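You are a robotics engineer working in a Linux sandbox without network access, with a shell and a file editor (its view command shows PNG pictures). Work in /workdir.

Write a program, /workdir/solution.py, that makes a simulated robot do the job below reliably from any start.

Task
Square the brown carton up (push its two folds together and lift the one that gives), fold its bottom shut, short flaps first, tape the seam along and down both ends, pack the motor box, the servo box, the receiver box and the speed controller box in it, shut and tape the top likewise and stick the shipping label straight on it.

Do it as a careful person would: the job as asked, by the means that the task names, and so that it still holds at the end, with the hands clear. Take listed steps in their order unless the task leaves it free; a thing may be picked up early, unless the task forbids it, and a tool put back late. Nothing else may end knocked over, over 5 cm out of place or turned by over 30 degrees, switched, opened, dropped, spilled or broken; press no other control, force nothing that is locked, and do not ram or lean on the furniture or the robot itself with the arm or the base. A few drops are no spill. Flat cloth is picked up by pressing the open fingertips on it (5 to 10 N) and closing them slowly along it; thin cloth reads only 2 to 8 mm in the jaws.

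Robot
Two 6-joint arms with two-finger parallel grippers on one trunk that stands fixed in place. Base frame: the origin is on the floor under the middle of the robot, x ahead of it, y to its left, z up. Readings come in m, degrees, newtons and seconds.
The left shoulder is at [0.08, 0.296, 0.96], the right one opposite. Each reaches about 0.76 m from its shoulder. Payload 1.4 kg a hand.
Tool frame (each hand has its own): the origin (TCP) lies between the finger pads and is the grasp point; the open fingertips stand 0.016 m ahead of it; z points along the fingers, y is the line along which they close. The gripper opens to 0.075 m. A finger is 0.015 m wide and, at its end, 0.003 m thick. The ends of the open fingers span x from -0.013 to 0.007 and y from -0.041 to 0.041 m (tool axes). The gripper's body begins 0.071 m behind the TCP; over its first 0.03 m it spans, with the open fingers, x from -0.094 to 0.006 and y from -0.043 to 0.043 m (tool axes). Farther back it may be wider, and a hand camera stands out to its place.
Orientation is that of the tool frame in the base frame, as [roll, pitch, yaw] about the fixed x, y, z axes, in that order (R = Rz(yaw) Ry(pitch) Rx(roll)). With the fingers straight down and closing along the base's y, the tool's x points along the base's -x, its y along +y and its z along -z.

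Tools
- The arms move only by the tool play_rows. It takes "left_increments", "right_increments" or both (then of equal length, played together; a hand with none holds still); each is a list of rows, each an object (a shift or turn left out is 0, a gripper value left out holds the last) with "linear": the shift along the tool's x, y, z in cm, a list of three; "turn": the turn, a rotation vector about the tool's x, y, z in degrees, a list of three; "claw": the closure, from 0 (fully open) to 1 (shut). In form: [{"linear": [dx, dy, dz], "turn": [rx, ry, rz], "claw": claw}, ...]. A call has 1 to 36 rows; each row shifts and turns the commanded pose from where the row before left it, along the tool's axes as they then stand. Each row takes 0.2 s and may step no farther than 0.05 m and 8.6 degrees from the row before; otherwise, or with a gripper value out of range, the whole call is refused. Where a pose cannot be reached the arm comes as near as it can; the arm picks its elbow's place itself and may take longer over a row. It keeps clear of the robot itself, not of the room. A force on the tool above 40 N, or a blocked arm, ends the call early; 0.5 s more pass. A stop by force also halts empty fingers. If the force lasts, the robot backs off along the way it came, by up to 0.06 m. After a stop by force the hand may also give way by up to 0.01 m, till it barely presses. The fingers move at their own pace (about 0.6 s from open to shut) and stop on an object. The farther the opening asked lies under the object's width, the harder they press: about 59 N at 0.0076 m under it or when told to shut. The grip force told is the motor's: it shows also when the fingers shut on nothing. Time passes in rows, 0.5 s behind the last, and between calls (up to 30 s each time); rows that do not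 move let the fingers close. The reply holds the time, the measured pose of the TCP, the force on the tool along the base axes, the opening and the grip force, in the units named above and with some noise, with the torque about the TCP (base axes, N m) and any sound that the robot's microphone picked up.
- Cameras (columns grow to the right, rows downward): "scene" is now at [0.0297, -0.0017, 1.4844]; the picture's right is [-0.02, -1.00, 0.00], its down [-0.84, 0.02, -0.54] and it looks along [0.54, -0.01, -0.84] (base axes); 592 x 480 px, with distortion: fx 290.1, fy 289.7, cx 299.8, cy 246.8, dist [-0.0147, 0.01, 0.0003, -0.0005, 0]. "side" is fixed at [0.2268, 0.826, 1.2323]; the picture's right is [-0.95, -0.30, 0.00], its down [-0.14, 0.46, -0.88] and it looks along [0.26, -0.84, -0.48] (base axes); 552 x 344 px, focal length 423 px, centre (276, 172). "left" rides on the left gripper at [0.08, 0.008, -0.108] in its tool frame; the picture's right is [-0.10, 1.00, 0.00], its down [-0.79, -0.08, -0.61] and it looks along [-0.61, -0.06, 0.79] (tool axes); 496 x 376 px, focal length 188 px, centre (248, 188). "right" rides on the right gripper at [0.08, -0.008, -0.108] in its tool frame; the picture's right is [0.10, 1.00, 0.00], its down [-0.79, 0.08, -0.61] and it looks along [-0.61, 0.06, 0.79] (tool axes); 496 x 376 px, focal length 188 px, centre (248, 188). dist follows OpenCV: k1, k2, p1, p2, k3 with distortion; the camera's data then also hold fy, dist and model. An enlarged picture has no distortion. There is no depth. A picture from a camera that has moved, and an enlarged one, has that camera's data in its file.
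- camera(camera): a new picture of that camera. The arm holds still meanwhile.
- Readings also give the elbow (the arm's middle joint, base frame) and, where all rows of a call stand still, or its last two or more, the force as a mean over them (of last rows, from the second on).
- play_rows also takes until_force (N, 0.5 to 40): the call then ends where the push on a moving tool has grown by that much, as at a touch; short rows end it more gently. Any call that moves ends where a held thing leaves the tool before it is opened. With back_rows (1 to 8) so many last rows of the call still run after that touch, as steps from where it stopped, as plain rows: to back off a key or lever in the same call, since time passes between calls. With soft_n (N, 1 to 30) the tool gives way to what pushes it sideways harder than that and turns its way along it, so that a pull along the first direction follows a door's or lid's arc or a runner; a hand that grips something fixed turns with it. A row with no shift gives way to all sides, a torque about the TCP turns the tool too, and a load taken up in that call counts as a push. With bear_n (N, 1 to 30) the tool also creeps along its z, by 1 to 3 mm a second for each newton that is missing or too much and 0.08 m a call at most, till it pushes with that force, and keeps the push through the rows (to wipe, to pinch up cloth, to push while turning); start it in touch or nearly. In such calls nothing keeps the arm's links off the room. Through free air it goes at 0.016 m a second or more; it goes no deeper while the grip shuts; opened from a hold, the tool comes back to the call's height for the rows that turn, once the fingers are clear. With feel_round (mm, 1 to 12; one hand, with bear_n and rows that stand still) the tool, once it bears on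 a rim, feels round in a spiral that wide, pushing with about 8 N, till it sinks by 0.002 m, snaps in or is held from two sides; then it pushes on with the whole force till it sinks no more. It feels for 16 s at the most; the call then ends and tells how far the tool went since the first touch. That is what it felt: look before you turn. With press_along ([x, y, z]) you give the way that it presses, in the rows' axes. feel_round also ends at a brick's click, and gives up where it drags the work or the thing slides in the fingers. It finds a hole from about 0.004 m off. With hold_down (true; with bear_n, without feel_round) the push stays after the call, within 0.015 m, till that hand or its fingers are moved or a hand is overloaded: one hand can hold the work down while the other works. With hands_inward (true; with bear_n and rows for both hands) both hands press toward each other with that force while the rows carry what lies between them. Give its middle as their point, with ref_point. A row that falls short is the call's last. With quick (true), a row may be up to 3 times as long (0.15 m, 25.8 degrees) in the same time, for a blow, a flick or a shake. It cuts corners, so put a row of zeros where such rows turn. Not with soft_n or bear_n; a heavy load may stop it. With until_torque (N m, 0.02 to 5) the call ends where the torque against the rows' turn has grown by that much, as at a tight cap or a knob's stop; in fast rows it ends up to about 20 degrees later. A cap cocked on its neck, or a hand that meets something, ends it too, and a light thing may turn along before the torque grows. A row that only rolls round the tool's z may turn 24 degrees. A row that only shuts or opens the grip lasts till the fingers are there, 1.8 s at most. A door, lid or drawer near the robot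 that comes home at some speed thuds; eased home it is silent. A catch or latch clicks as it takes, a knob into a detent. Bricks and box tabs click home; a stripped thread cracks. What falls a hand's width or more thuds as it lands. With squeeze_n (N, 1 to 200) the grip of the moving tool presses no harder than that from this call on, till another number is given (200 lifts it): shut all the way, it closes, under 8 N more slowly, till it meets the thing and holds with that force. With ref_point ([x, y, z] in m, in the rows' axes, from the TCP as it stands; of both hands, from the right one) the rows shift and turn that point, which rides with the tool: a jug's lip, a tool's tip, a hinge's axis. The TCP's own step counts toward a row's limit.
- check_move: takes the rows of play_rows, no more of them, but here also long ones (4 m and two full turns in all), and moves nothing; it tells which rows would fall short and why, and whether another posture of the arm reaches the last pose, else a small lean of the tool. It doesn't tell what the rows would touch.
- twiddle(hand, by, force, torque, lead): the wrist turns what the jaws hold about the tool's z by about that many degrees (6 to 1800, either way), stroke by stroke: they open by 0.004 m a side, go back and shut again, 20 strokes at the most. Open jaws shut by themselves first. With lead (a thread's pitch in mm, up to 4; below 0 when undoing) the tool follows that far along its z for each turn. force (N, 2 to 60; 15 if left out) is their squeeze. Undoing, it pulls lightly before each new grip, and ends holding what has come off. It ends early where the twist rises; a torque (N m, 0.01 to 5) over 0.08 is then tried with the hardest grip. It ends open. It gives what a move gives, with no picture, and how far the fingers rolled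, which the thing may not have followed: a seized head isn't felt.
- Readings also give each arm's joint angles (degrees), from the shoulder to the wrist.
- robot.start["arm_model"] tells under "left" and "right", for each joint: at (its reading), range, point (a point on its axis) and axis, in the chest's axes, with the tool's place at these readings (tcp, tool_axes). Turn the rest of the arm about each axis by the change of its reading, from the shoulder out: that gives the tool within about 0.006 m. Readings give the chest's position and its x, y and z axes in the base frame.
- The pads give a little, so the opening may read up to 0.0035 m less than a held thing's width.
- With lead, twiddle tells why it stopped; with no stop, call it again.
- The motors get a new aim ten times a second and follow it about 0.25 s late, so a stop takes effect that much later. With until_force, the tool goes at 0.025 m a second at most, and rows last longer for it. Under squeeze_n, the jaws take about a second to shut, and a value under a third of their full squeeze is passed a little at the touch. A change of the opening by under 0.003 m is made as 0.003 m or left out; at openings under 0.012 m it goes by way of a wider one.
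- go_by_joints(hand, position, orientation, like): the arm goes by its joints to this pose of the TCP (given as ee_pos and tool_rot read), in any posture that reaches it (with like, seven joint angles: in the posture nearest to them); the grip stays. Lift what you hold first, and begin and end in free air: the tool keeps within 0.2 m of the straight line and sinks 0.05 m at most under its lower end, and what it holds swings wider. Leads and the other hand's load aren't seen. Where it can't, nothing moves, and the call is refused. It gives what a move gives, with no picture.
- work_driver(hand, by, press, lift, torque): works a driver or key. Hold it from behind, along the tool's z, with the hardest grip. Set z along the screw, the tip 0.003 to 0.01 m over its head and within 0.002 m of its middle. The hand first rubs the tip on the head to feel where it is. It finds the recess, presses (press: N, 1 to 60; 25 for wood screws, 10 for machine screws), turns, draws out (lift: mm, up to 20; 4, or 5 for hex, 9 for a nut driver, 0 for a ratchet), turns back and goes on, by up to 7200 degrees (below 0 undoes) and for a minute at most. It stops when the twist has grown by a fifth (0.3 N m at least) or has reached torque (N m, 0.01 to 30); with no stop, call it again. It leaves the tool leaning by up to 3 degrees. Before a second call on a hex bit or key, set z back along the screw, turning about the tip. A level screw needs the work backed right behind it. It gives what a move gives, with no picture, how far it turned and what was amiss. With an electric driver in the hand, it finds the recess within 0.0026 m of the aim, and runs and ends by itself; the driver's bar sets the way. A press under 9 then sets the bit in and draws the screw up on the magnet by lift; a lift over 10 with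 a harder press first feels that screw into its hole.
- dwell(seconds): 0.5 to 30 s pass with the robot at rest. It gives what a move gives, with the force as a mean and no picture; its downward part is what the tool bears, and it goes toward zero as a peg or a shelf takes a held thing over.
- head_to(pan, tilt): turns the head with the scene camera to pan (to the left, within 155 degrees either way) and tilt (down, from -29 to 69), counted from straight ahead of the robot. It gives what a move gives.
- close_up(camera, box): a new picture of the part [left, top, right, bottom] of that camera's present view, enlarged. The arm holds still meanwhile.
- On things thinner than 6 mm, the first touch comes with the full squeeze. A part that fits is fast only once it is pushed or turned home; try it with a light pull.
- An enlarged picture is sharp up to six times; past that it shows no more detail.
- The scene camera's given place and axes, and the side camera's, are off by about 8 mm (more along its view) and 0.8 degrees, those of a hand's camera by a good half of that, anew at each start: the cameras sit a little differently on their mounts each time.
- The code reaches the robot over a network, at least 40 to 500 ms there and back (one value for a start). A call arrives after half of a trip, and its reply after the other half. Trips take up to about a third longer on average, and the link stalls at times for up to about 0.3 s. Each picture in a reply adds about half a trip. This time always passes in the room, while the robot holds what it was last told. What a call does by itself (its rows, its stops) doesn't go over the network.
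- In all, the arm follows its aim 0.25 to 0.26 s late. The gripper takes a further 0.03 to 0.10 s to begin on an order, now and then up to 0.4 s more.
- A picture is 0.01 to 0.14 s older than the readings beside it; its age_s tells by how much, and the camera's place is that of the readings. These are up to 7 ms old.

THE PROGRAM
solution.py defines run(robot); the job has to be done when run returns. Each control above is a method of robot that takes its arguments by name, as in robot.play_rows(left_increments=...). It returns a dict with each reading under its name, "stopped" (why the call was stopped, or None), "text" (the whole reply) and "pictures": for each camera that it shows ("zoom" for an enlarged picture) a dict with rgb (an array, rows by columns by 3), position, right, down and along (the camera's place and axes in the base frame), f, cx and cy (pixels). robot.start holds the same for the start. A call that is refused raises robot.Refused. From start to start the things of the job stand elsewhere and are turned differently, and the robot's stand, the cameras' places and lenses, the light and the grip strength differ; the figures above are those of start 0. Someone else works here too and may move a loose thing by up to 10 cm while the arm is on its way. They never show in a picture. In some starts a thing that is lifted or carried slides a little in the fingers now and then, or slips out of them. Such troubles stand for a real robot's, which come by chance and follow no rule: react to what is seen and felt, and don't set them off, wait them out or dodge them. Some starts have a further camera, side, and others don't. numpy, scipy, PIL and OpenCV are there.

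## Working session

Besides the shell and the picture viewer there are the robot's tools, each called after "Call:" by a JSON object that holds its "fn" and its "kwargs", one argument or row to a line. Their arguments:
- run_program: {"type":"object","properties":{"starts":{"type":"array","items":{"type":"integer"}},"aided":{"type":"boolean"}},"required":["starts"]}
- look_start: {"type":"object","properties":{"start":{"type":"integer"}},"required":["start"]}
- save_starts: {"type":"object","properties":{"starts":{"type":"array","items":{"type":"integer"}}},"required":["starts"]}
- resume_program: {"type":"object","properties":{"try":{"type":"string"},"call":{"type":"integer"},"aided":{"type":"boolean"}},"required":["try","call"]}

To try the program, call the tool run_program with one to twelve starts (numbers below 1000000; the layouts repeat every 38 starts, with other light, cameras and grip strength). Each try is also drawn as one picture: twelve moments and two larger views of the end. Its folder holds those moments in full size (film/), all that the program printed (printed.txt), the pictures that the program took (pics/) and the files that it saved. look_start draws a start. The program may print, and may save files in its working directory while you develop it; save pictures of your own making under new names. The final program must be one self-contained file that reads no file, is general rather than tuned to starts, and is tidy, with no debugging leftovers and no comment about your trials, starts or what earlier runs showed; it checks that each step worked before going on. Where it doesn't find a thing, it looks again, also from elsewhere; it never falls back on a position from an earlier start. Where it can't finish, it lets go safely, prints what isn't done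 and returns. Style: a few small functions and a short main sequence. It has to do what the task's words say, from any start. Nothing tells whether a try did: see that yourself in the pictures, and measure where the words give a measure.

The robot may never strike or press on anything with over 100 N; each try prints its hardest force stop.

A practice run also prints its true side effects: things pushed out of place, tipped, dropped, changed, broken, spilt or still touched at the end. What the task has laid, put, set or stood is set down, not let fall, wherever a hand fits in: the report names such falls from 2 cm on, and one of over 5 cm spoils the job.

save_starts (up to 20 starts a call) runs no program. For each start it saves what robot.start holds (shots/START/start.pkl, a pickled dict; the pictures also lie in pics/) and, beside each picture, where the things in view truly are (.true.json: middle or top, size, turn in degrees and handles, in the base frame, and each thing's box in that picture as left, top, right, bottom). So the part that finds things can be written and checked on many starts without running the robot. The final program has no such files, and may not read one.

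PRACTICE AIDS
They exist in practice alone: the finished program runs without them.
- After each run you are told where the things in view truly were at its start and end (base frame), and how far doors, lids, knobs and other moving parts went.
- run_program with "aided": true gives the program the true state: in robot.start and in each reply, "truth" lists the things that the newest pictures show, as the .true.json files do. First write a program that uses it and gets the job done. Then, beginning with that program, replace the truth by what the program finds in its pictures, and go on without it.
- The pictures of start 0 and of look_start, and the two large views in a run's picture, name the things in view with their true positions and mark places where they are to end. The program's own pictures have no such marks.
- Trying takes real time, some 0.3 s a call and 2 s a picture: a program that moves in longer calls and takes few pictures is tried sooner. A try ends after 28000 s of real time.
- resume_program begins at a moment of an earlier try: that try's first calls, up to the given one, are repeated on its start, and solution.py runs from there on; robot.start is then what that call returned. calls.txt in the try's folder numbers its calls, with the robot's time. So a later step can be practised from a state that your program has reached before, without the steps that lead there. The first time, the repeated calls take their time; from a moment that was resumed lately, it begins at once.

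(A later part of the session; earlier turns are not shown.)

```bash
cd /workdir && cat src/vision0.py src/dev.py exp/lib1.py exp/lib2.py exp/lib3.py
```

```text
def project(pic, points):
    d = np.atleast_2d(points) - pic["position"]
    depth = np.maximum(d @ pic["along"], 1e-3)
    x, y = d @ pic["right"] / depth, d @ pic["down"] / depth
    if "dist" in pic:
        k1, k2, p1, p2, k3 = pic["dist"]
        r2 = x * x + y * y
        g = 1 + r2 * (k1 + r2 * (k2 + r2 * k3))
        x, y = x * g + 2 * p1 * x * y + p2 * (r2 + 2 * x * x), y * g + p1 * (r2 + 2 * y * y) + 2 * p2 * x * y
    return np.column_stack([pic["cx"] + pic["f"] * x, pic["cy"] + pic.get("fy", pic["f"]) * y])


def cast(pic, pixels, height, normal=Z):
    """Where the rays through pixels of an undistorted picture meet a plane."""
    uv = (np.atleast_2d(pixels) - (pic["cx"], pic["cy"])) / pic["f"]
    rays = pic["along"] + uv[:, :1] * pic["right"] + uv[:, 1:] * pic["down"]
    return pic["position"] + rays * ((height - pic["position"] @ normal) / (rays @ normal))[:, None]


def placed(pic, turn, position):
    return dict(pic, position=position, **{k: turn @ pic[k] for k in ("right", "down", "along")})


def corners(middle, axes, half):
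    return middle + (CUBE * half) @ axes.T


def centroid(outline):
    m = cv2.moments(cv2.convexHull(np.float32(outline)))
    return vec(m["m10"], m["m01"]) / max(m["m00"], 1e-6), m["m00"]


def blobs(pic, hue, spread, least, scale=2):
    """Convex outlines of the patches of one colour, the largest first."""
    rgb = cv2.resize(cv2.GaussianBlur(pic["rgb"], (0, 0), 0.6), None, fx=scale, fy=scale, interpolation=cv2.INTER_CUBIC)
    hsv = cv2.cvtColor(rgb.astype(np.float32) / 255, cv2.COLOR_RGB2HSV)
    mask = (np.abs(wrap(hsv[..., 0] - hue)) < spread) & (hsv[..., 1] > least) & (hsv[..., 2] > 0.12)
    mask = cv2.morphologyEx(mask.astype(np.uint8), cv2.MORPH_OPEN, np.ones((3, 3)))
    mask = cv2.morphologyEx(mask, cv2.MORPH_CLOSE, np.ones((5, 5)))
    found = sorted(cv2.findContours(mask, cv2.RETR_EXTERNAL, cv2.CHAIN_APPROX_SIMPLE)[0], key=cv2.contourArea, reverse=True)
    return [(cv2.convexHull(c)[:, 0] + 0.5) / scale for c in found[:12] if cv2.contourArea(c) > 25 * scale ** 2]


def fit_block(pic, outline, half, floor=TABLE):
    """Place and yaw of a block that lies on a level floor and has this outline, and the misfit in metres."""
    ways = np.array([(np.cos(t), np.sin(t)) for t in np.radians(np.arange(0, 360, 7.5))]).T
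    reach = (outline @ ways).max(axis=0)
    middle = cast(pic, centroid(outline)[0], floor + half[2])[0]
    pixel = (middle - pic["position"]) @ pic["along"] / pic["f"]

    def misfit(x):
        seen = project(pic, corners(middle + vec(x[0], x[1], 0) / 1000, rot(Z, x[2]), half))
        return ((seen @ ways).max(axis=0) - reach) * pixel * 1000
    yaw = min(range(0, 180, 10), key=lambda t: np.abs(misfit((0, 0, t))).sum())
    fit = least_squares(misfit, vec(0, 0, yaw + 0.5), loss="soft_l1", diff_step=None)
    return middle + vec(*fit.x[:2], 0) / 1000, fit.x[2], np.sqrt(np.mean(fit.fun ** 2)) / 1000


def find_gun(pic, near=None):
    """The roller's place and the axes of the tape gun as it lies on its side, from its red hub and handle."""
    hubs, handles = [], []
    for outline in blobs(pic, 0, 13, 0.4):
        flat = cast(pic, outline, TABLE + 0.056)
        _, sides, _ = cv2.minAreaRect(np.float32(flat[:, :2]))
        if 0.052 < min(sides) and max(sides) < 0.075:
            hubs.append(vec(*centroid(flat[:, :2] * 1000)[0] / 1000, TABLE + 0.029))
        elif 0.1 < max(sides) < 0.16:
            handles.append(fit_block(pic, outline, (0.059, 0.0095, 0.016), TABLE + 0.013)[0])
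    for hub in hubs:
        for handle in handles:
            if abs(np.linalg.norm(hub - handle) - 0.133) < 0.012:
                axes = rot(Z, heading(hub - handle) - 12.2)
                return (hub + handle) / 2 + axes @ vec(0.17, -0.047, 0), axes
import json, pickle
np.set_printoptions(precision=4,suppress=True,linewidth=220)
CAL={15:dict(left=([0.65,0.28,-0.8,-0.71,1.59,-1.32],[0.1,0.2,0,-0.7,-0.3,0.4]),right=([-0.03,-0.51,0.25,-0.88,0.02,0.74],[0.4,-0.1,0,6.3,0.1,-6.3]),scene=[-0.11,-0.08,0.52,0.25,-0.94,1.9])}
class B(Rig):
    def __init__(s,robot,cal=15):
        Rig.__init__(s,robot); s.log=[]; s.T={}; s.cams={}; s.last=robot.start
        if 'left_ee_pos' not in s.reply: pass
        for h in HANDS: s.zero[h]=vec(*CAL[cal][h][0]); s.mount[h]=vec(*CAL[cal][h][1])
        s.note(s.last)
    def note(s,r):
        for t in r.get('truth',[]) or []: s.T[t['name']]=t
    def move(s,ways,*a,**kw):
        ok=Rig.move(s,ways,*a,**kw); r=s.reply
        extra=[l for l in r['text'].split('\n') if not l.startswith(('left_','right_','chest','head','clock','left joints','right joints','stops so far','hardest press'))]
        if extra: print('   ',[e[:170] for e in extra])
        s.log.append((r['clock'],dict(s.sent))); pickle.dump(s.log,open('sent.pkl','wb'))
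        if not ok: print('    STOP',r['stopped'],[(h,s.pose(h)[0],joints_for(h,*s.pose(h)).round(0),s.force(h)) for h in ways])
        return ok
    def go(s,tag='',quiet=False,**kw):
        W={h:kw.pop(h) for h in HANDS if h in kw}
        for h,w in W.items():
            m=min(margin(h,*x) for x in w)
            if m<2: print('!! margin',tag,h,round(m,1),joints_for(h,*min(w,key=lambda x:margin(h,*x))))
        ok=s.move(W,**kw); r=s.reply
        for h in W:
            pm,Rm=s.pose(h); p,R=W[h][-1]
            if not quiet or not ok: print(f"{tag} {h[0]} t={r['clock']} at",pm,'err',((pm-p)*1000).round(1),'rot',turn_of(Rm@R.T).round(1),'F',r[h+'_contact_force'],'gap',r[h+'_finger_gap'],'' if ok else 'STOP')
        return ok
    def by(s,h,d,tag='',**kw):
        p,R=s.aim(h); return s.go(tag,**{h:[(p+d,R)]},**kw)
    def pic(s,cam):
        r=s.robot.camera(camera=cam); s.note(r); s.last=r; return r['pictures'][cam]
    def zoom(s,cam,P,half):
        if cam in ('scene','side'):
            if cam not in s.cams: s.cams[cam]=s.robot.start['pictures'].get(cam) or s.pic(cam)
            pic=s.cams[cam]
        else: pic=s.pic(cam)
        d=np.array(P)-pic['position']; z=d@pic['along']
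        u=pic['cx']+pic['f']*(d@pic['right'])/z; v=pic['cy']+pic['f']*(d@pic['down'])/z
        k=half*pic['f']/z; H,Wd=pic['rgb'].shape[:2]
        r=s.robot.close_up(camera=cam,box=[int(max(0,u-k)),int(max(0,v-k*H/Wd)),int(min(Wd,u+k)),int(min(H,v+k*H/Wd))]); s.note(r); s.last=r
        return r['pictures']['zoom']
    def carton(s):
        T={t['name']:t for t in s.last.get('truth',[])}
        c=T.get('brown carton')
        print('   carton',c and (c['centre'],c['yaw'],c['tilt']),{n[13:].replace('bottom','B').replace('top','T').replace(' flap',''):t['now'] for n,t in sorted(T.items()) if n.startswith('brown carton') and 'now' in t and abs(t['now'])>1.5 and n[13:]!='back wall'})
def cpose(b):
    T={t['name'][13:]:t for t in b.last['truth'] if t['name'].startswith('brown carton')}
    A=[np.array(T[n]['axis'])*k for n,k in (('back bottom flap',1),('front top flap',1),('front bottom flap',-1),('back top flap',-1)) if n in T]
    Bb=[-np.array(T[n]['axis']) for n in ('left wall','right wall','back wall') if n in T]
    a=unit(np.mean(A,0)); bb=np.mean(Bb,0) if Bb else Z*np.sign(T['inside']['top'][2]-T['']['centre'][2]); bb=unit(bb-(bb@a)*a); n=np.cross(a,bb)
    th=[T[k]['now'] for k in ('left wall','right wall') if k in T]+[180-T[k]['now'] for k in ('back wall',) if k in T]; th=th[0] if th else 90
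    return np.array(T['']['centre'])+(0.0018+0.075*sind(th))*n+0.075*cosd(th)*a,np.column_stack([a,bb,n])
def see(b,c='scene',P=(0.38,0.03,0.82),half=0.24):
    b.zoom(c,vec(*P),half); b.carton()
def heading(v): return np.degrees(np.arctan2(v[1],v[0]))
def resumed(robot,run=None,cal=15):
    if 'left_ee_pos' not in robot.start:
        r=robot.dwell(seconds=0.5); r['pictures']={}; robot.start.update(r)
    b=B(robot,cal)
    if run:
        import glob
        b.log=[l for l in pickle.load(open(glob.glob('/workdir/runs/%03d_*/sent.pkl'%run)[0],'rb')) if l[0]<=robot.start['clock']+0.05]; b.sent=dict(b.log[-1][1])
    return b
def swing(hand,a,b_,n=8):
    q0,q1=joints_for(hand,*a),joints_for(hand,*b_)
    return [pose_at(hand,q0+(q1-q0)*(i+1)/n) for i in range(n)]
def world(b,carton=True):
    T=b.T
    for n in BOXES:
        if n in T: b.things[n]=[(vec(*T[n]['centre']),rot(Z,T[n]['yaw']),vec(*BOXES[n][0]))]
    b.things['card']=[(vec(0.70,0.02,0.83),rot(Z,-3),vec(0.09,0.19,0.12))]
    b.things['feeder']=[(vec(0.575,0.377,0.757),LEVEL,vec(0.07,0.065,0.04))]
    b.things['gun']=[(vec(0.52,0.56,0.75),LEVEL,vec(0.155,0.065,0.03))]
    if carton:
        c,A=cpose(b); b.things['carton']=[(c,A,vec(0.109,0.1265,0.0785))]
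EDGE=vec(0.007,0,0.016)
def clampR(inward,d,beta): return frame(inward*cosd(beta)+d*sind(beta),x=inward*sind(beta)-d*cosd(beta))
def carry(b,c0,yaw0,phi,steps,F=10,beta=42,gap=0.04,look=False):
    def P(h,c,yaw,turn,off,f=0):
        a=rot(Z,yaw)@X; fw=np.cross(Z,a); d=cosd(phi+turn)*fw-sind(phi+turn)*Z; inward=SIDE[h]*a
        return loaded(h,at(c-(0.1086+off)*inward,clampR(inward,d,beta),EDGE),f*inward,EDGE)
    b.go('out',**{h:swing(h,b.aim(h),(P(h,c0,yaw0,0,0.05)[0]+0.07*Z,P(h,c0,yaw0,0,0.05)[1]))+[P(h,c0,yaw0,0,0.02),P(h,c0,yaw0,0,0.008)] for h in HANDS},claw=1-gap/OPEN)
    b.go('squeeze',**{h:[P(h,c0,yaw0,0,0),P(h,c0,yaw0,0,0,F)] for h in HANDS},step=0.005,turn=2)
    if look: see(b)
    b.go('carry',**{h:[P(h,*s,0,F) for s in steps] for h in HANDS},step=0.015,turn=5)
    if look: see(b)
    b.go('free',**{h:[P(h,*steps[-1],0),P(h,*steps[-1],0.01),P(h,*steps[-1],0.05)] for h in HANDS},step=0.008,turn=3,quiet=True)
def turn_steps(c0,c1,yaw0,yaw1,h0,h1,w1=None):
    out=[]
    for t in range(0,91,10):
        c=c0+(c1-c0)*t/90; c[2]=0.72+h0*cosd(t)+h1*sind(t)+0.012; out.append((c,yaw0+(yaw1-yaw0)*min(1,t/45),t))
    return out+[(vec(*c1[:2],0.72+h1-0.002),yaw1,90)]
def hold(c,A,psi,bend,flip=-1,r=0.056):
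    a,b,n=A.T; out=-b*cosd(bend)+n*sind(bend); nn=n*cosd(bend)+b*sind(bend)
    return c-0.0505*b+0.0767*n+r*out,frame(-out*cosd(psi)+a*sind(psi),y=flip*nn)
def orient(az,tilt,roll):
    lean=rot(Z,az)@X; return rot(np.cross(Z,lean),tilt)@rot(Z,roll)@DOWN
def tipat(hinge,inw,phi,r=0.055,off=0.006): return hinge+r*(sind(phi)*inw+cosd(phi)*Z)+off*(-cosd(phi)*inw+sind(phi)*Z)
def cnow(b):
    T={t['name'][13:]:t for t in b.last['truth'] if t['name'].startswith('brown carton')}
    c,A=cpose(b); th=[T[k]['now'] for k in ('left wall','right wall') if k in T]+[180-T[k]['now'] for k in ('back wall',) if k in T]
    return c,A,(th[0] if th else 90)
def stand_up(b,goal,gyaw,psi=-30,bend=28):
    see(b); world(b); c,A=cpose(b); yaw=heading(A[:,0])
    p,R=hold(c,A,psi,bend); p0=hold(c,A,psi,3)[0]+0.005*A[:,0]; pre=(p0-0.05*R[:,2],R)
    b.travel('left',(vec(0.30,0.45,0.95),DOWN))
    b.travel('right',pre,[(p0,R)],opening=0.06); b.grip('right',0)
    def P(t,lift=0.02,bd=None):
        u=t/90; y=yaw+(gyaw-yaw)*u**2; Ak=rot(Z,y)@rot(X,-t)
        ck=c+(goal-c)*u; ck[2]=0.72+0.0785*cosd(t)+0.1265*sind(t)+lift
        return hold(ck,Ak,psi,bend-bend*u if bd is None else bd)
    b.go('turn',right=[P(t) for t in range(0,91,15)]+[P(90,-0.002),P(90,-0.004,10)],step=0.02,turn=5)
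    see(b); world(b)
import itertools
def flapb(hinge,inw,phi,w):
    u=sind(phi)*inw+cosd(phi)*Z; t=np.cross(Z,inw); return hinge+0.038*u,np.column_stack([u,t,np.cross(u,t)]),vec(0.038,w,0.002)
def pick_fold(b,h,hinge,inw,shift,phis,extra,w=0.07):
    o=OTHER[h]; ob=arm_balls(o,joints_for(o,*b.pose(o)),b.gap(o))[0]; t=np.cross(Z,inw); L=[]
    for az,tilt,roll in itertools.product(range(-180,180,30),(10,20,30,40,50),range(-180,180,30)):
        R=orient(az,tilt,roll); P=[at(tipat(hinge,inw,f)+shift,R) for f in phis]; m=min(margin(h,*p) for p in P)
        if m<5: continue
        Bs=arm_balls(h,np.array([joints_for(h,*p) for p in P]))
        k=min(min(clearance(B[2:14],[flapb(hinge,inw,f,w)])+0.012,clearance(B[14:],[flapb(hinge,inw,f,w)]),clearance(B,extra+FIXED)) for B,f in zip(Bs,phis))
        k2=clearance(Bs,[],ob).min()
        L.append((min(m/25,k/0.015,k2/0.05),(az,tilt,roll),round(m),round(k*1000),round(k2*1000)))
    L.sort(); print('pick',L[-3:]); return orient(*L[-1][1])
def ctop(b):
    c,A,th=cnow(b); a,_,n=A.T; a=unit(a*vec(1,1,0)); n=unit(n*vec(1,1,0)); return c,a,n
def gun_grasp(origin,yaw,rev,ga=0,u=-0.21):
    G=rot(Z,yaw); roller=origin+G@vec(0.1415,-0.0505,0)
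    return roller+G@vec(u,0.033,-0.004),G@rot(Y,-ga)@rot(Z,180*rev)@DOWN
def up(P,h): return P[0]+h*Z,P[1]
LPARK=(vec(0.16,0.66,0.97),rot(Z,60)@DOWN)
def gun(b,P=(0.5,0.55,0.75)):
    pic=b.zoom('scene',vec(*P),0.22); T={t['name']:t for t in b.last['truth']}; g=T.get('red tape gun'); v=find_gun(pic)
    if v: v=(v[0]-v[1]@vec(0.1415,-0.0505,0),heading(v[1][:,0]))
    print('   gun',g and (g['centre'],g['yaw'],g['tilt']),v); return (vec(*g['centre']),g['yaw']) if g else v
def gun_axes(s,al):
    g1=-(cosd(al)*Z+sind(al)*s); g3=np.cross(Z,s); return np.column_stack([g1,np.cross(g3,g1),g3])
def gtool(roller,G,ga=10,u=-0.21):
    return roller+G@vec(u,0.033,-0.004), G@rot(Y,-ga)@rot(Z,180)@DOWN
GUNB=np.array([(0,0,w,0.014) for w in (-0.02,0,0.02)]+[(-0.04,0.02,0,0.03)]+[(-0.105+0.03*np.cos(t),0.061+0.03*np.sin(t),0,0.034) for t in np.arange(0,6.2,1.05)]+[(u,0.033,0,0.02) for u in (-0.18,-0.22,-0.25,-0.28)])
def gunload(ga=10,u=-0.21):
    p,R=gtool(np.zeros(3),np.eye(3),ga,u); return np.column_stack([(GUNB[:,:3]-p)@R,GUNB[:,3]])
def push(b,ways,most=0.045,tag='',**kw):
    for k in range(max(len(w) for w in ways.values())):
        aims={}
        for h,w in ways.items():
            goal=w[min(k,len(w)-1)]; p,R=b.aim(h)
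            off=joints_for(h,p,R)-joints_for(h,*b.pose(h)); off*=min(1,most/np.linalg.norm(p+R@TIP-b.tip(h)))
            aims[h]=[pose_at(h,joints_for(h,*goal)+off)]
        if not b.move(aims,**kw): return False
        if tag: print('  ',tag,k,[(((b.tip(h)-w[min(k,len(w)-1)][0]-w[min(k,len(w)-1)][1]@TIP)*1000).round(0),b.force(h)) for h,w in ways.items()]); see(b)
    return True
def crease(b,h,rb,z=0.897):
    c,a,n=ctop(b); top=vec(*c[:2],z); s=a*np.sign(a[0]); n=np.cross(s,Z)
    Rl=frame(-Z*cosd(40)+n*sind(40),x=-n); lean=rot(Z,-120)@s; Rr=frame(-Z*cosd(55)-sind(55)*lean,x=lean)
    def P(h,phi,off=0.005,r=0.061,f=0,fz=0):
        inw=SIDE[h]*n
        return loaded(h,at(tipat(top-0.0768*inw,inw,phi,r,off=off),Rl if h=='left' else Rr),f*inw-fz*Z)
    g=OTHER[h]
    b.go('near',**{g:[P(g,0,0.025,0.07),P(g,0,0.02,rb),P(g,0,r=rb)],h:[P(h,0,0.025,0.07),P(h,0,0.02),P(h,0)]},step=0.02,quiet=True)
    b.move({g:[P(g,0,r=rb,f=4)],h:[P(h,10,f=5)]})
    push(b,{h:[P(h,f) for f in (22,36,52)],g:[P(g,0,r=rb)]},tag=h)
    b.go('flat',**{g:[P(g,0,r=rb,f=2),P(g,0,r=rb)],h:[P(h,70,r=0.057,f=3,fz=5),P(h,90,r=0.054,fz=8)]},quiet=True); see(b)
    b.robot.dwell(seconds=5)
    p,R=b.pose(h); b.go('up',**{h:[(p+0.065*Z,R)]},quiet=True); b.go('off',**{g:[P(g,0,0.03,rb),P(g,0,0.03,0.07)]},quiet=True); see(b)
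def tips(b,steps,F=14,look=0,lean=45):
    def P(h,m,yaw,off=0,f=0):
        s=rot(Z,yaw)@X*SIDE[h]
        return loaded(h,at(m+(0.1126+off)*s,orient(105*SIDE[h],lean,20)),-f*s)
    for h in ('right','left'): b.travel(h,up(P(h,*steps[0],0.03),0.02),[P(h,*steps[0],0.012)],opening=0)
    b.go('squeeze',**{h:[P(h,*steps[0]),P(h,*steps[0],f=F)] for h in HANDS},step=0.006)
    parts=np.array_split(np.arange(1,len(steps)),look) if look else [range(1,len(steps))]
    for part in parts:
        b.go('carry',**{h:[P(h,*steps[k],f=F) for k in part] for h in HANDS},step=0.012,quiet=True)
        if look: see(b)
    b.go('free',**{h:[P(h,*steps[-1]),P(h,*steps[-1],0.03)] for h in HANDS},step=0.012,quiet=True)
def arc(m,yaw,foot,back,high):
    top=np.degrees(np.arctan2(back,high)); S=[(m,yaw)]
    P=lambda t: vec(foot[0]+high*sind(t)-back*cosd(t),foot[1],0.72+high*cosd(t)+back*sind(t))
    for t in np.linspace(0,top,5)[1:]:
        u=t/top; p=m+(P(top)-m)*u; p[2]=P(t)[2]; S.append((p,yaw+(90-yaw)*u))
    return S+[(P(t),90) for t in np.linspace(top,90,5)[1:]]+[(P(90)-0.006*Z,90)]
def cshell(top,s,spread):
    n=np.cross(s,Z); A=np.column_stack([n,s,Z]); bl=[]
    for k in (-1,1):
        bl.append((vec(*top[:2],0.81)+k*0.075*n,A,vec(0.002,0.107,0.089)))
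        bl.append((vec(*top[:2],0.77)+k*0.105*s,A,vec(0.075,0.002,0.05)))
        R=A@rot(X,-k*spread); bl.append((vec(*top[:2],0.8195)+k*0.105*s+R@(0.038*Z),R,vec(0.075,0.002,0.038)))
    return bl
def upright(b):
    c,a,n=ctop(b); s=a*np.sign(a@vec(1,1,0)); return c,s,np.cross(s,Z)
SLOTS={"receiver box":(-0.031,-0.047,0.026),"motor box":(0.031,-0.017,0.008),"speed controller box":(-0.031,0.05,-0.015),"servo box":(0.031,0.059,-0.016)}
def box_grip(middle,axes,half,lean,along=0,tilt=0):
    return at(middle+(half[2]-0.015)*Z+along*axes[:,0],axes@rot(X,tilt)@rot(Y,-lean)@DOWN)
def ease(b,h,poses,gap,but=()):
    m=min(margin(h,*p) for p in poses)
    if m<0: return m/10
    k=b.room(h,gap,but)(np.array([joints_for(h,*p) for p in poses])).min()
    return min(m/10,(k+0.002)/0.004)
def best_grip(b,name,leans,tilts,along=0,hands=('right',)):
    middle,axes,half=b.things[name][0]; L=[]
    for h,k,lean,tilt in itertools.product(hands,(0,180),leans,tilts):
        P=box_grip(middle,axes@rot(Z,k),half,lean,along,tilt)
        L.append((min(ease(b,h,[up(P,0.003),up(P,0.06)],2*half[1]+0.02,[name]),1.2)-abs(tilt)/30-abs(lean)/300,h,k,lean,tilt))
    L.sort(); print(name,L[-2:]); return L[-1]
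def take(b,name,h,k,lean,tilt,along=0):
    middle,axes,half=b.things[name][0]; P=box_grip(middle,axes@rot(Z,k),half,lean,along,tilt)
    b.travel(h,up(P,0.06),opening=min(0.075,2*half[1]+0.022)); b.go('down',**{h:[P]},step=0.015); b.grip(h,0); print('gap',b.gap(h))
    del b.things[name]; b.go('lift',**{h:[up(P,0.06)]},step=0.02,quiet=True)
    Q=box_grip(np.zeros(3),LEVEL,half,lean,along)
    b.load[h]=np.column_stack([(CUBE*(half-0.01)-Q[0])@Q[1],np.full(8,0.012)])
def drop(b,h,half):
    b.grip(h,2*half[1]+0.008); b.load[h]=()
def park(b,name,spot,yaw):
    half=vec(*BOXES[name][0]); _,h,k,lean,tilt=best_grip(b,name,range(0,61,10),(0,-10,10,-20,20,-30,30)); take(b,name,h,k,lean,tilt)
    goal=vec(*spot,0.72+half[2]); P=box_grip(goal,rot(Z,yaw),half,lean)
    b.travel(h,up(P,0.06)); b.go('set',**{h:[P]},step=0.015); drop(b,h,half); b.go('up',**{h:[up(P,0.06)]},quiet=True)
    b.things[name]=[(goal,rot(Z,yaw),half)]
def pack(b,name,top,s):
    n=np.cross(s,Z); lane,where,along=SLOTS[name]; lean=6+150*(where+along); half=vec(*BOXES[name][0])
    sc,h,k,_,_=best_grip(b,name,[lean],[0],along)
    if sc<0.3: return False
    take(b,name,h,k,lean,0,along)
    def P(z,u,extra=0):
        A=rot(Z,heading(s))@rot(X,-9 if lane>0 else 7*(1-u))@rot(Y,-extra)
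        m=vec(*top[:2],0.7275+half[2]+z)+(lane*(1-0.75*u)+0.008*u)*n+(where-u*(where+along-0.015))*s
        return box_grip(m,A,half,lean,along)
    W=[P(0.19,1,18-lean),P(0.12,1,(18-lean)/4),P(0.075,1),P(0.048,0),P(0.004,0)]
    print('margins',[round(margin(h,*w)) for w in W],(1000*b.room(h)(np.array([joints_for(h,*w) for w in W]))).round())
    b.travel(h,W[0]); b.go('in',right=W[1:],step=0.015); see(b); drop(b,h,half)
    b.go('out',right=W[-2::-1],step=0.025,quiet=True); return True
def short(h,top,s,phi,off=0.006,dz=0,lean=40,r=0.058):
    inw=-SIDE[h]*s
    return at(tipat(top-0.105*inw,inw,phi,r,off=off)+dz*Z,frame(-Z*cosd(lean)+inw*sind(lean),x=-inw))
def spread(b,top,s):
    P=lambda h,*a,**k: short(h,top,s,*a,**k)
    for h in ('right','left'): b.travel(h,P(h,0,-0.035,0.03),opening=0.075)
    b.go('in',**{h:[P(h,0,-0.032)] for h in HANDS}); see(b)
    b.go('spread',**{h:[P(h,-f,o) for f,o in ((0,-0.022),(20,-0.014),(40,-0.008),(60,-0.005),(80,-0.005),(100,-0.005),(112,-0.005))] for h in HANDS},step=0.015); see(b)
    b.robot.dwell(seconds=3)
    b.go('up',**{h:[P(h,-f,-0.008) for f in (100,80,60)]+[P(h,-55,-0.04)] for h in HANDS},step=0.02,quiet=True); see(b)
```

```bash
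cd /workdir && for f in e5 e19 e21 e22 e25 e26 e29; do echo "#### $f"; cat exp/$f.py; done
```

```text
#### e5
def run(robot):
    b=B(robot)
    def see(c='scene'):
        b.zoom(c,vec(0.37,0.08,0.75),0.28); b.carton()
    I=b.T['brown carton inside']; yaw=I['yaw']; a=rot(Z,yaw)@X; bb=np.cross(Z,a)
    C=vec(*I['top'][:2],0.72)+0.045*bb; fl,hr=C-0.105*a,C+0.105*a
    R0=rot(Z,yaw+90)@DOWN
    RL=rot(bb,-40)@R0; RR=rot(bb,45)@R0
    g=0.006
    b.path('over',left=[tip(fl-g*a+0.03*Z,RL),tip(fl-g*a+0.01*Z,RL),tip(fl-g*a-0.001*Z,RL)],right=[tip(hr+0.17*a+0.03*Z,RR),tip(hr+0.17*a+0.01*Z,RR),tip(hr+0.17*a-0.004*Z,RR)],claw=1,quiet=True)
    zl,zr=[tip_of(b.pose(h))[2]-0.72+0.00013*b.r[h+'_contact_force'][2] for h in HANDS]; print('table',zl,zr)
    zr+=0.0045
    def rep(tag):
        l,r=tip_of(b.pose('left')),tip_of(b.pose('right'))
        print(tag,'t',b.r['clock'],'span %.1f'%(1000*np.linalg.norm(l-r)),'al %.1f zl %.1f zr %.1f'%(1000*(l-fl)@a,1000*(l[2]-.72),1000*(r[2]-.72)),'FL',b.r['left_contact_force'],'FR',b.r['right_contact_force'],b.r['stopped'])
    b.path('in',right=[tip(hr+0.17*a+zr*Z,RR),tip(hr+(0.15-g)*a+zr*Z,RR)],step=0.005,quiet=True); rep('in')
    L0=tip_of(b.pose('left')); L0[2]=0.72+zl
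    def poses(th,P,tilt,lift=0):
        up=0.0
        d=vec(0.21+0.15*cosd(th),0,0)[0]*a+(0.15*sind(th)+lift)*Z
        u=unit(d)
        return dict(left=[loaded('left',tip(L0+up*Z,RL),P*u*vec(1,1,0.5))],right=[loaded('right',tip(L0+d+(zr-zl-0.0052)*Z,rot(bb,tilt)@R0),-P*u)])

    def do(seq,tag):
        W=[poses(*x) for x in seq]
        b.path('s',left=[w['left'][0] for w in W],right=[w['right'][0] for w in W],step=0.008,quiet=True); rep(tag); see()

    do([(2,8,45,0),(2,16,48,0.015),(5,20,52,0.025),(15,17,55,0.02),(30,11,55,0.015),(45,7,55,0.015),(60,5,55,0.01),(75,4,50,0.005),(90,4,45,0.0),(100,4,40,-0.003)],'100')
    # right tip holds it down, left leaves
    def rt(th,dz,tilt,fx=3): return loaded('right',tip(hr+0.15*cosd(th)*a+(0.15*sind(th)+0.0035+dz)*Z,rot(bb,tilt)@R0),-fx*a-8*Z)
    b.path('hold',right=[rt(100,0,35)],step=0.004); 
    b.path('leave',left=[tip(fl-0.06*a+0.02*Z,RL),tip(fl-0.14*a+0.12*Z,rot(bb,-10)@R0)],quiet=True); see()
    b.path('over',right=[rt(t,0,35) for t in (110,120,130,140)],step=0.008); see()
    b.path('over',right=[rt(t,0,35) for t in (150,)],step=0.008); see()
    b.path('back',right=[rt(t,0.003,35,0) for t in (140,130,120,110,100,90,80)],step=0.01)
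    b.by('right',0.03*Z,quiet=True); see()
    for hold in (30,):
        I=b.T['brown carton']; a=rot(Z,I['yaw'])@X; C=vec(*I['centre'][:2],0.72); th0=180-b.T['brown carton back wall']['now']
        def top(th,dz,fx=2): return loaded('right',tip(C+(0.06+0.15*cosd(th))*a+(0.15*sind(th)+0.007+dz)*Z,R0),-fx*a-8*Z)
        b.path('on',right=[top(th0,0.04),top(th0,0,2)],step=0.01)
        b.path('over',right=[top(t,0) for t in np.linspace(th0,135,8)],step=0.008); see()
        b.r=robot.dwell(seconds=hold); see()
        b.path('back',right=[top(t,0.002,0) for t in np.linspace(135,85,8)],step=0.01)
        b.by('right',0.03*Z,quiet=True); see()
    b.r=robot.dwell(seconds=20); see()
#### e19
def run(robot):
    b=resumed(robot)
    stand_up(b,vec(0.385,0.055,0),-90,psi=-45,bend=26)
    b.grip('right',0.05); p,R=b.aim('right'); b.go('off',right=[(p+vec(-0.01,-0.04,0.055),rot(X,15)@R)]); see(b); world(b)
    c,A,th=cnow(b); print(c,th); a,_,n=A.T
    front=vec(*b.T['brown carton']['centre'][:2],0.8935); w=a*cosd(th)+n*sind(th); top=front+0.0768*w; print(top)
    def P(h,phi,off=0.006,dz=0):
        inw=SIDE[h]*a
        return at(tipat(top-0.105*inw,inw,phi,0.058,off=off)+dz*Z,frame(-Z*cosd(40)+inw*sind(40),x=-inw))
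    for h in ('right','left'): b.travel(h,P(h,0,0.04,0.02),opening=0.075)
    b.go('near',**{h:[P(h,0,0.006)] for h in HANDS},step=0.012); see(b)
    b.go('fold',**{h:[P(h,f) for f in (20,45,70,90)] for h in HANDS},step=0.04); see(b)
    b.go('fold',**{h:[P(h,f) for f in (110,130)] for h in HANDS},step=0.012); see(b)
    b.go('back',**{h:[P(h,f,0.012) for f in (110,90,70,50)]+[P(h,30,0.03,0.04)] for h in HANDS},step=0.02); see(b)
    robot.dwell(seconds=15); see(b)
#### e21
def run(robot):
    b=resumed(robot,36)
    see(b); world(b)
    c,a,n=ctop(b); top=vec(*c[:2],0.8935)
    def P(h,phi,off=0.006,dz=0,lean=40,r=0.058):
        inw=SIDE[h]*a
        return at(tipat(top-0.105*inw,inw,phi,r,off=off)+dz*Z,frame(-Z*cosd(lean)+inw*sind(lean),x=-inw))
    del b.things['carton']; b.things['carton']=[(c-0.03*Z,cpose(b)[1],vec(0.109,0.0965,0.0785))]
    b.go('near',**{h:[P(h,55,0.012)] for h in HANDS},step=0.02)
    for last,hold_ in ((140,0),(140,20),(150,0),(158,0)):
        seq=[(90,40,.058),(110,40,.058),(125,36,.055),(last-8,186-last,.05),(last,176-last,.05)]
        b.go('fold',**{h:[P(h,f,lean=l,r=r) for f,l,r in seq] for h in HANDS},step=0.015); see(b)
        if hold_: robot.dwell(seconds=hold_)
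        b.go('back',**{h:[P(h,f,0.012,lean=l,r=r) for f,l,r in seq[::-1]+[(65,40,.058)]] for h in HANDS},step=0.02,quiet=True); see(b)
    robot.dwell(seconds=20); see(b)
#### e22
def run(robot):
    b=resumed(robot,39)
    b.go('up',**{h:[(b.aim(h)[0]+vec(0,0.08*SIDE[h],0.03),b.aim(h)[1])] for h in HANDS})
    see(b); world(b); c,A=cpose(b); yaw=heading(A[:,0])
    b.travel('left',LPARK)
    o,gy=gun(b); del b.things['gun']
    P=gun_grasp(o,gy,0)
    b.travel('left',up(P,0.07),opening=0.06); b.go('down',left=[P],step=0.02,quiet=True); b.grip('left',0); print(b.gap('left'))
    b.go('lift',left=[up(P,0.1)],step=0.02,quiet=True)
    y2=102; o2=vec(0.37,0.40,0.749)-rot(Z,y2)@vec(-0.0685,-0.0175,0); Q=gun_grasp(o2,y2,0)
    b.go('carry',left=swing('left',b.aim('left'),up(Q,0.1))+[up(Q,0.02),Q],step=0.02,quiet=True); b.grip('left',0.06); b.go('up',left=[up(Q,0.07)],quiet=True)
    o,gy=o2,y2
    b.things['gun']=[(o,rot(Z,gy),vec(0.155,0.065,0.03))]
    b.travel('left',LPARK); o,gy=gun(b,(0.35,0.45,0.75)); print(o2,o,gy)
    psi=-50; H=hold(c,A,psi,7); b.travel('right',(H[0]+vec(-0.005,-0.035,0.05),rot(X,10)@H[1]),[H],opening=0.05); b.grip('right',0)
    W=[hold(c+(vec(0.40,0.05,c[2])-c)*u+0.003*Z,rot(Z,(-145-yaw)*u)@A,psi,5) for u in np.linspace(0,1,7)]
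    b.go('yaw',right=W+[up(W[-1],-0.003)],step=0.015,turn=5,quiet=True); b.grip('right',0.05); b.by('right',0.05*Z-0.03*b.aim('right')[1][:,2],quiet=True); see(b); world(b)
    b.things['gun']=[(o,rot(Z,gy),vec(0.155,0.065,0.03))]
    c,a,n=ctop(b); top=vec(*c[:2],0.897); s=-a; print('top',top,a)
    Rl=frame(-Z*cosd(40)+n*sind(40),x=-n); lean=rot(Z,-120)@s; Rr=frame(-Z*cosd(55)-sind(55)*lean,x=lean)
    def P(h,phi,off=0.006,dz=0):
        inw=SIDE[h]*n
        return at(tipat(top-0.0768*inw,inw,phi,0.052,off=off)+dz*Z,Rl if h=='left' else Rr)
    for h in ('right','left'): b.travel(h,P(h,0,0.04,0.02),opening=0.075*(h=='left'))
    b.go('near',**{h:[P(h,-5,0.006)] for h in HANDS},step=0.012,quiet=True); see(b)
    b.go('fold',**{h:[P(h,f) for f in (20,45,70,90)] for h in HANDS},step=0.04); see(b)
    b.go('fold',**{h:[P(h,f) for f in (97,)] for h in HANDS},step=0.012); see(b)
    b.go('back',**{h:[P(h,f,0.012) for f in (90,70,50,30)]+[P(h,20,0.03,0.03)] for h in HANDS},step=0.02,quiet=True); see(b)
#### e25
def longs(b,z=0.897,lam=25,look=True,N=10):
    c,a,n=ctop(b); top=vec(*c[:2],z); s=a*np.sign(a[0]); n=np.cross(s,Z)
    Rl=frame(-Z*cosd(lam)+n*sind(lam),x=-s); lean=rot(Z,-120)@s; Rr=frame(-Z*cosd(55)-sind(55)*lean,x=lean)
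    inner=vec(-0.003,0.039*np.sign(Rl[:,1]@n),0.016)
    def P(h,phi,off=0.004,r=0.061,f=0,fz=0,ds=0):
        inw=SIDE[h]*n; pt=inner if h=='left' else TIP
        return loaded(h,at(tipat(top-0.0768*inw,inw,phi,r,off=off)+ds*s,Rl if h=='left' else Rr,pt),f*inw-fz*Z,pt)
    b.go('near',right=[P('right',0,0.025,0.07),P('right',0,0.02,0.028),P('right',0,r=0.028)],left=[P('left',0,0.03,0.07),P('left',0,0.02),P('left',0)],step=0.02)
    A=[(8,3.5,0),(24,5.5,1),(40,5,3),(58,3,4.5),(75,1.5,6)]
    b.go('first',left=[P('left',p,f=f,fz=fz) for p,f,fz in A]+[P('left',90,r=0.066,fz=N)],right=[P('right',0,r=0.028,f=f) for p,f,fz in A]+[P('right',0,r=0.028)],step=0.04)
    if look: see(b); b.zoom('side',top,0.16)
    b.go('rise',right=[P('right',0,0.012,0.028),P('right',0,0.012),P('right',0)],step=0.02)
    b.go('second',right=[P('right',p,f=f,fz=fz) for p,f,fz in A]+[P('right',90,r=0.056,fz=7)],left=[P('left',90,r=0.066,fz=N,f=f) for p,f,fz in A]+[P('left',90,r=0.066,fz=N-3)],step=0.04)
    if look: see(b); b.zoom('side',top,0.16)
    b.robot.dwell(seconds=10)
    b.go('up',**{h:[up(b.pose(h),0.075)] for h in HANDS}); see(b)
def run(robot):
    b=resumed(robot,40)
    see(b); longs(b)
#### e26
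def run(robot):
    b=resumed(robot,50)
    see(b); world(b); o,gy=vec(0.332,0.463,0.749),102
    b.things['gun']=[(o,rot(Z,gy),vec(0.155,0.065,0.03))]
    c,a,n=ctop(b); top=vec(*c[:2],0.897); s=-a; print('top',top,a)
    p,R=b.aim('left'); b.go('off',left=[(p+0.02*Z-0.16*n,R)],quiet=True)
    lean=rot(Z,-138)@s; Rh=frame(-Z*cosd(52)-sind(52)*lean,x=lean)
    H=lambda z,f=0: loaded('right',at(top+0.055*s+(z+0.007)*Z,Rh),-f*Z)
    b.go('over',right=[H(0.08),H(0.055)],claw=0,quiet=True); b.go('hold',right=[H(0.025,5),H(0,15)],step=0.02); see(b); b.zoom('side',top,0.2)
    del b.things['carton']; b.things['carton']=[(c-0.038*Z,cpose(b)[1],vec(0.109,0.09,0.0785))]
    G=gun_grasp(o,gy,1,10); b.travel('left',up(G,0.07),opening=0.06); del b.things['gun']
    b.go('down',left=[G],step=0.02,quiet=True); b.grip('left',0); print(b.gap('left'))
    b.go('lift',left=[up(G,0.1)],step=0.02,quiet=True); see(b)
    c,a,n=ctop(b); top=vec(*c[:2],0.897); s=-a; print('top',top,a)
    b.load['left']=gunload(); T=top+0.002*Z
    b.travel('left',gtool(T-0.14*s-0.04*Z,gun_axes(s,-8))); b.settle({'left':gtool(T-0.14*s-0.04*Z,gun_axes(s,-8))})
    see(b); b.zoom('side',top-0.06*s,0.13); b.pic('left'); b.pic('right')
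#### e29
def run(robot):
    b=resumed(robot,51)
    top=vec(0.3953,0.0483,0.897); s=vec(0.8211,0.5708,0); n=np.cross(s,Z); T=top+0.002*Z
    p,R=gtool(np.zeros(3),np.eye(3)); RO=-p@R; side=[0.0]
    b.weight['left']=(4.0,(vec(-0.125,0.04,0)-p)@R)
    def L(d,dz,al,F=0*Z): return loaded('left',gtool(T+d*s+dz*Z+side[0]*n,gun_axes(s,al)),F,RO)
    def rep(tag,d=None,fix=True):
        p,R=b.pose('left'); q=p+R@RO-T; G=R@gtool(np.zeros(3),np.eye(3))[1].T
        print(tag,'roller',(1000*vec(q@s,q@n,q[2])).round(1),'al',np.degrees(np.arctan2(-G[:,0]@s,-G[2,0])).round(1),'dq',(joints_for('left',*b.aim('left'))-joints_for('left',p,R)).round(1),b.force('left'),b.force('right'))
        if fix: side[0]-=0.7*q@n
        if d is not None: b.zoom('side',top+d*s,0.13); b.carton()
    b.move({'left':[L(-0.15,-0.02,-8),L(-0.14,-0.04,-8)]},step=0.008); rep('air')
    b.move({'left':[L(-0.116,-0.04,-8,6*s)]},step=0.008); rep('wall')
    b.move({'left':[L(-0.116,-0.002,-8,6*s)]},step=0.008); rep('up')
    b.move({'left':[L(-0.118,0.0,-8),L(-0.118,0.022,-8),L(-0.095,0.022,-6),L(-0.095,0.012,-6,-8*Z)]},step=0.008); rep('corner')
    b.move({'left':[L(-0.035,0.012,0,-8*Z)]},step=0.01); rep('top')
    p,R=b.pose('right'); b.go('lift',right=[(p+0.03*Z,R),(p+0.04*Z+0.12*n,R)],quiet=True)
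    b.move({'left':[L(0.06,0.012,25,-8*Z)]},step=0.01); rep('top',0)
    c,a,_=ctop(b); top=vec(*c[:2],0.897); T=top+0.002*Z; print(top)
    b.things['carton']=[(c-0.038*Z,cpose(b)[1],vec(0.109,0.09,0.0785))]; b.load['left']=gunload()
    lam=30; Rc=frame(-Z*cosd(lam)+s*sind(lam),x=n); inner=vec(-0.003,0.039*np.sign(Rc[:,1]@s),0.016)
    C=lambda dd,dz,F=0*Z: loaded('right',at(T+(-0.1086+0.0765*cosd(lam)+dd)*s+dz*Z+0.0*n,Rc,inner),F,inner)
    b.travel('right',C(-0.02,0.03)); b.go('clamp',right=[C(-0.01,0.005),C(0,0,-10*Z)],step=0.01)
    b.move({'left':[L(0.10,0.012,35,-8*Z)]},step=0.01); rep('top',0.05)
    b.move({'left':[L(0.10,0.016,38),L(0.135,0.016,50),L(0.135,-0.008,60)]},step=0.008); rep('out',0.08)
    b.move({'left':[L(0.118,-0.008,60,-6*s)],'right':[C(0,0,-10*Z+4*s)]},step=0.008); rep('wall2',0.08)
    b.move({'left':[L(0.118,-0.06,60,-6*s)]},step=0.008); rep('down',0.08)
    for al in (45,35):
        b.move({'left':[L(0.118,-0.06,al,-6*s)]},step=0.008,turn=4); rep('tilt')
    b.move({'left':[L(0.13,-0.06,35),L(0.16,-0.06,35)],'right':[C(0,0,-10*Z)]},step=0.008); rep('away',0.08)
    b.go('lift',right=[C(-0.01,0.03),C(-0.03,0.06)],quiet=True)
    b.travel('right',(vec(0.25,-0.25,0.98),DOWN))
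    o,gy=vec(0.332,0.463,0.749),102; G=gun_grasp(o,gy,1,10)
    b.things['feeder']=[(vec(0.575,0.377,0.757),LEVEL,vec(0.07,0.065,0.04))]; b.things['card']=[(vec(0.70,0.02,0.83),rot(Z,-3),vec(0.09,0.19,0.12))]
    b.travel('left',up(G,0.08)); b.go('down',left=[up(G,0.01),G],step=0.015); b.weight['left']=(0,TIP); b.go('rest',left=[G]); b.grip('left',0.06); b.go('up',left=[up(G,0.08)],quiet=True); b.load['left']=()
    see(b)
    P=top+0.1086*s-0.02*Z; Rv=frame(unit(-0.35*s+n*0.5-Z*0.8),x=-n)
    b.pic('left')
```

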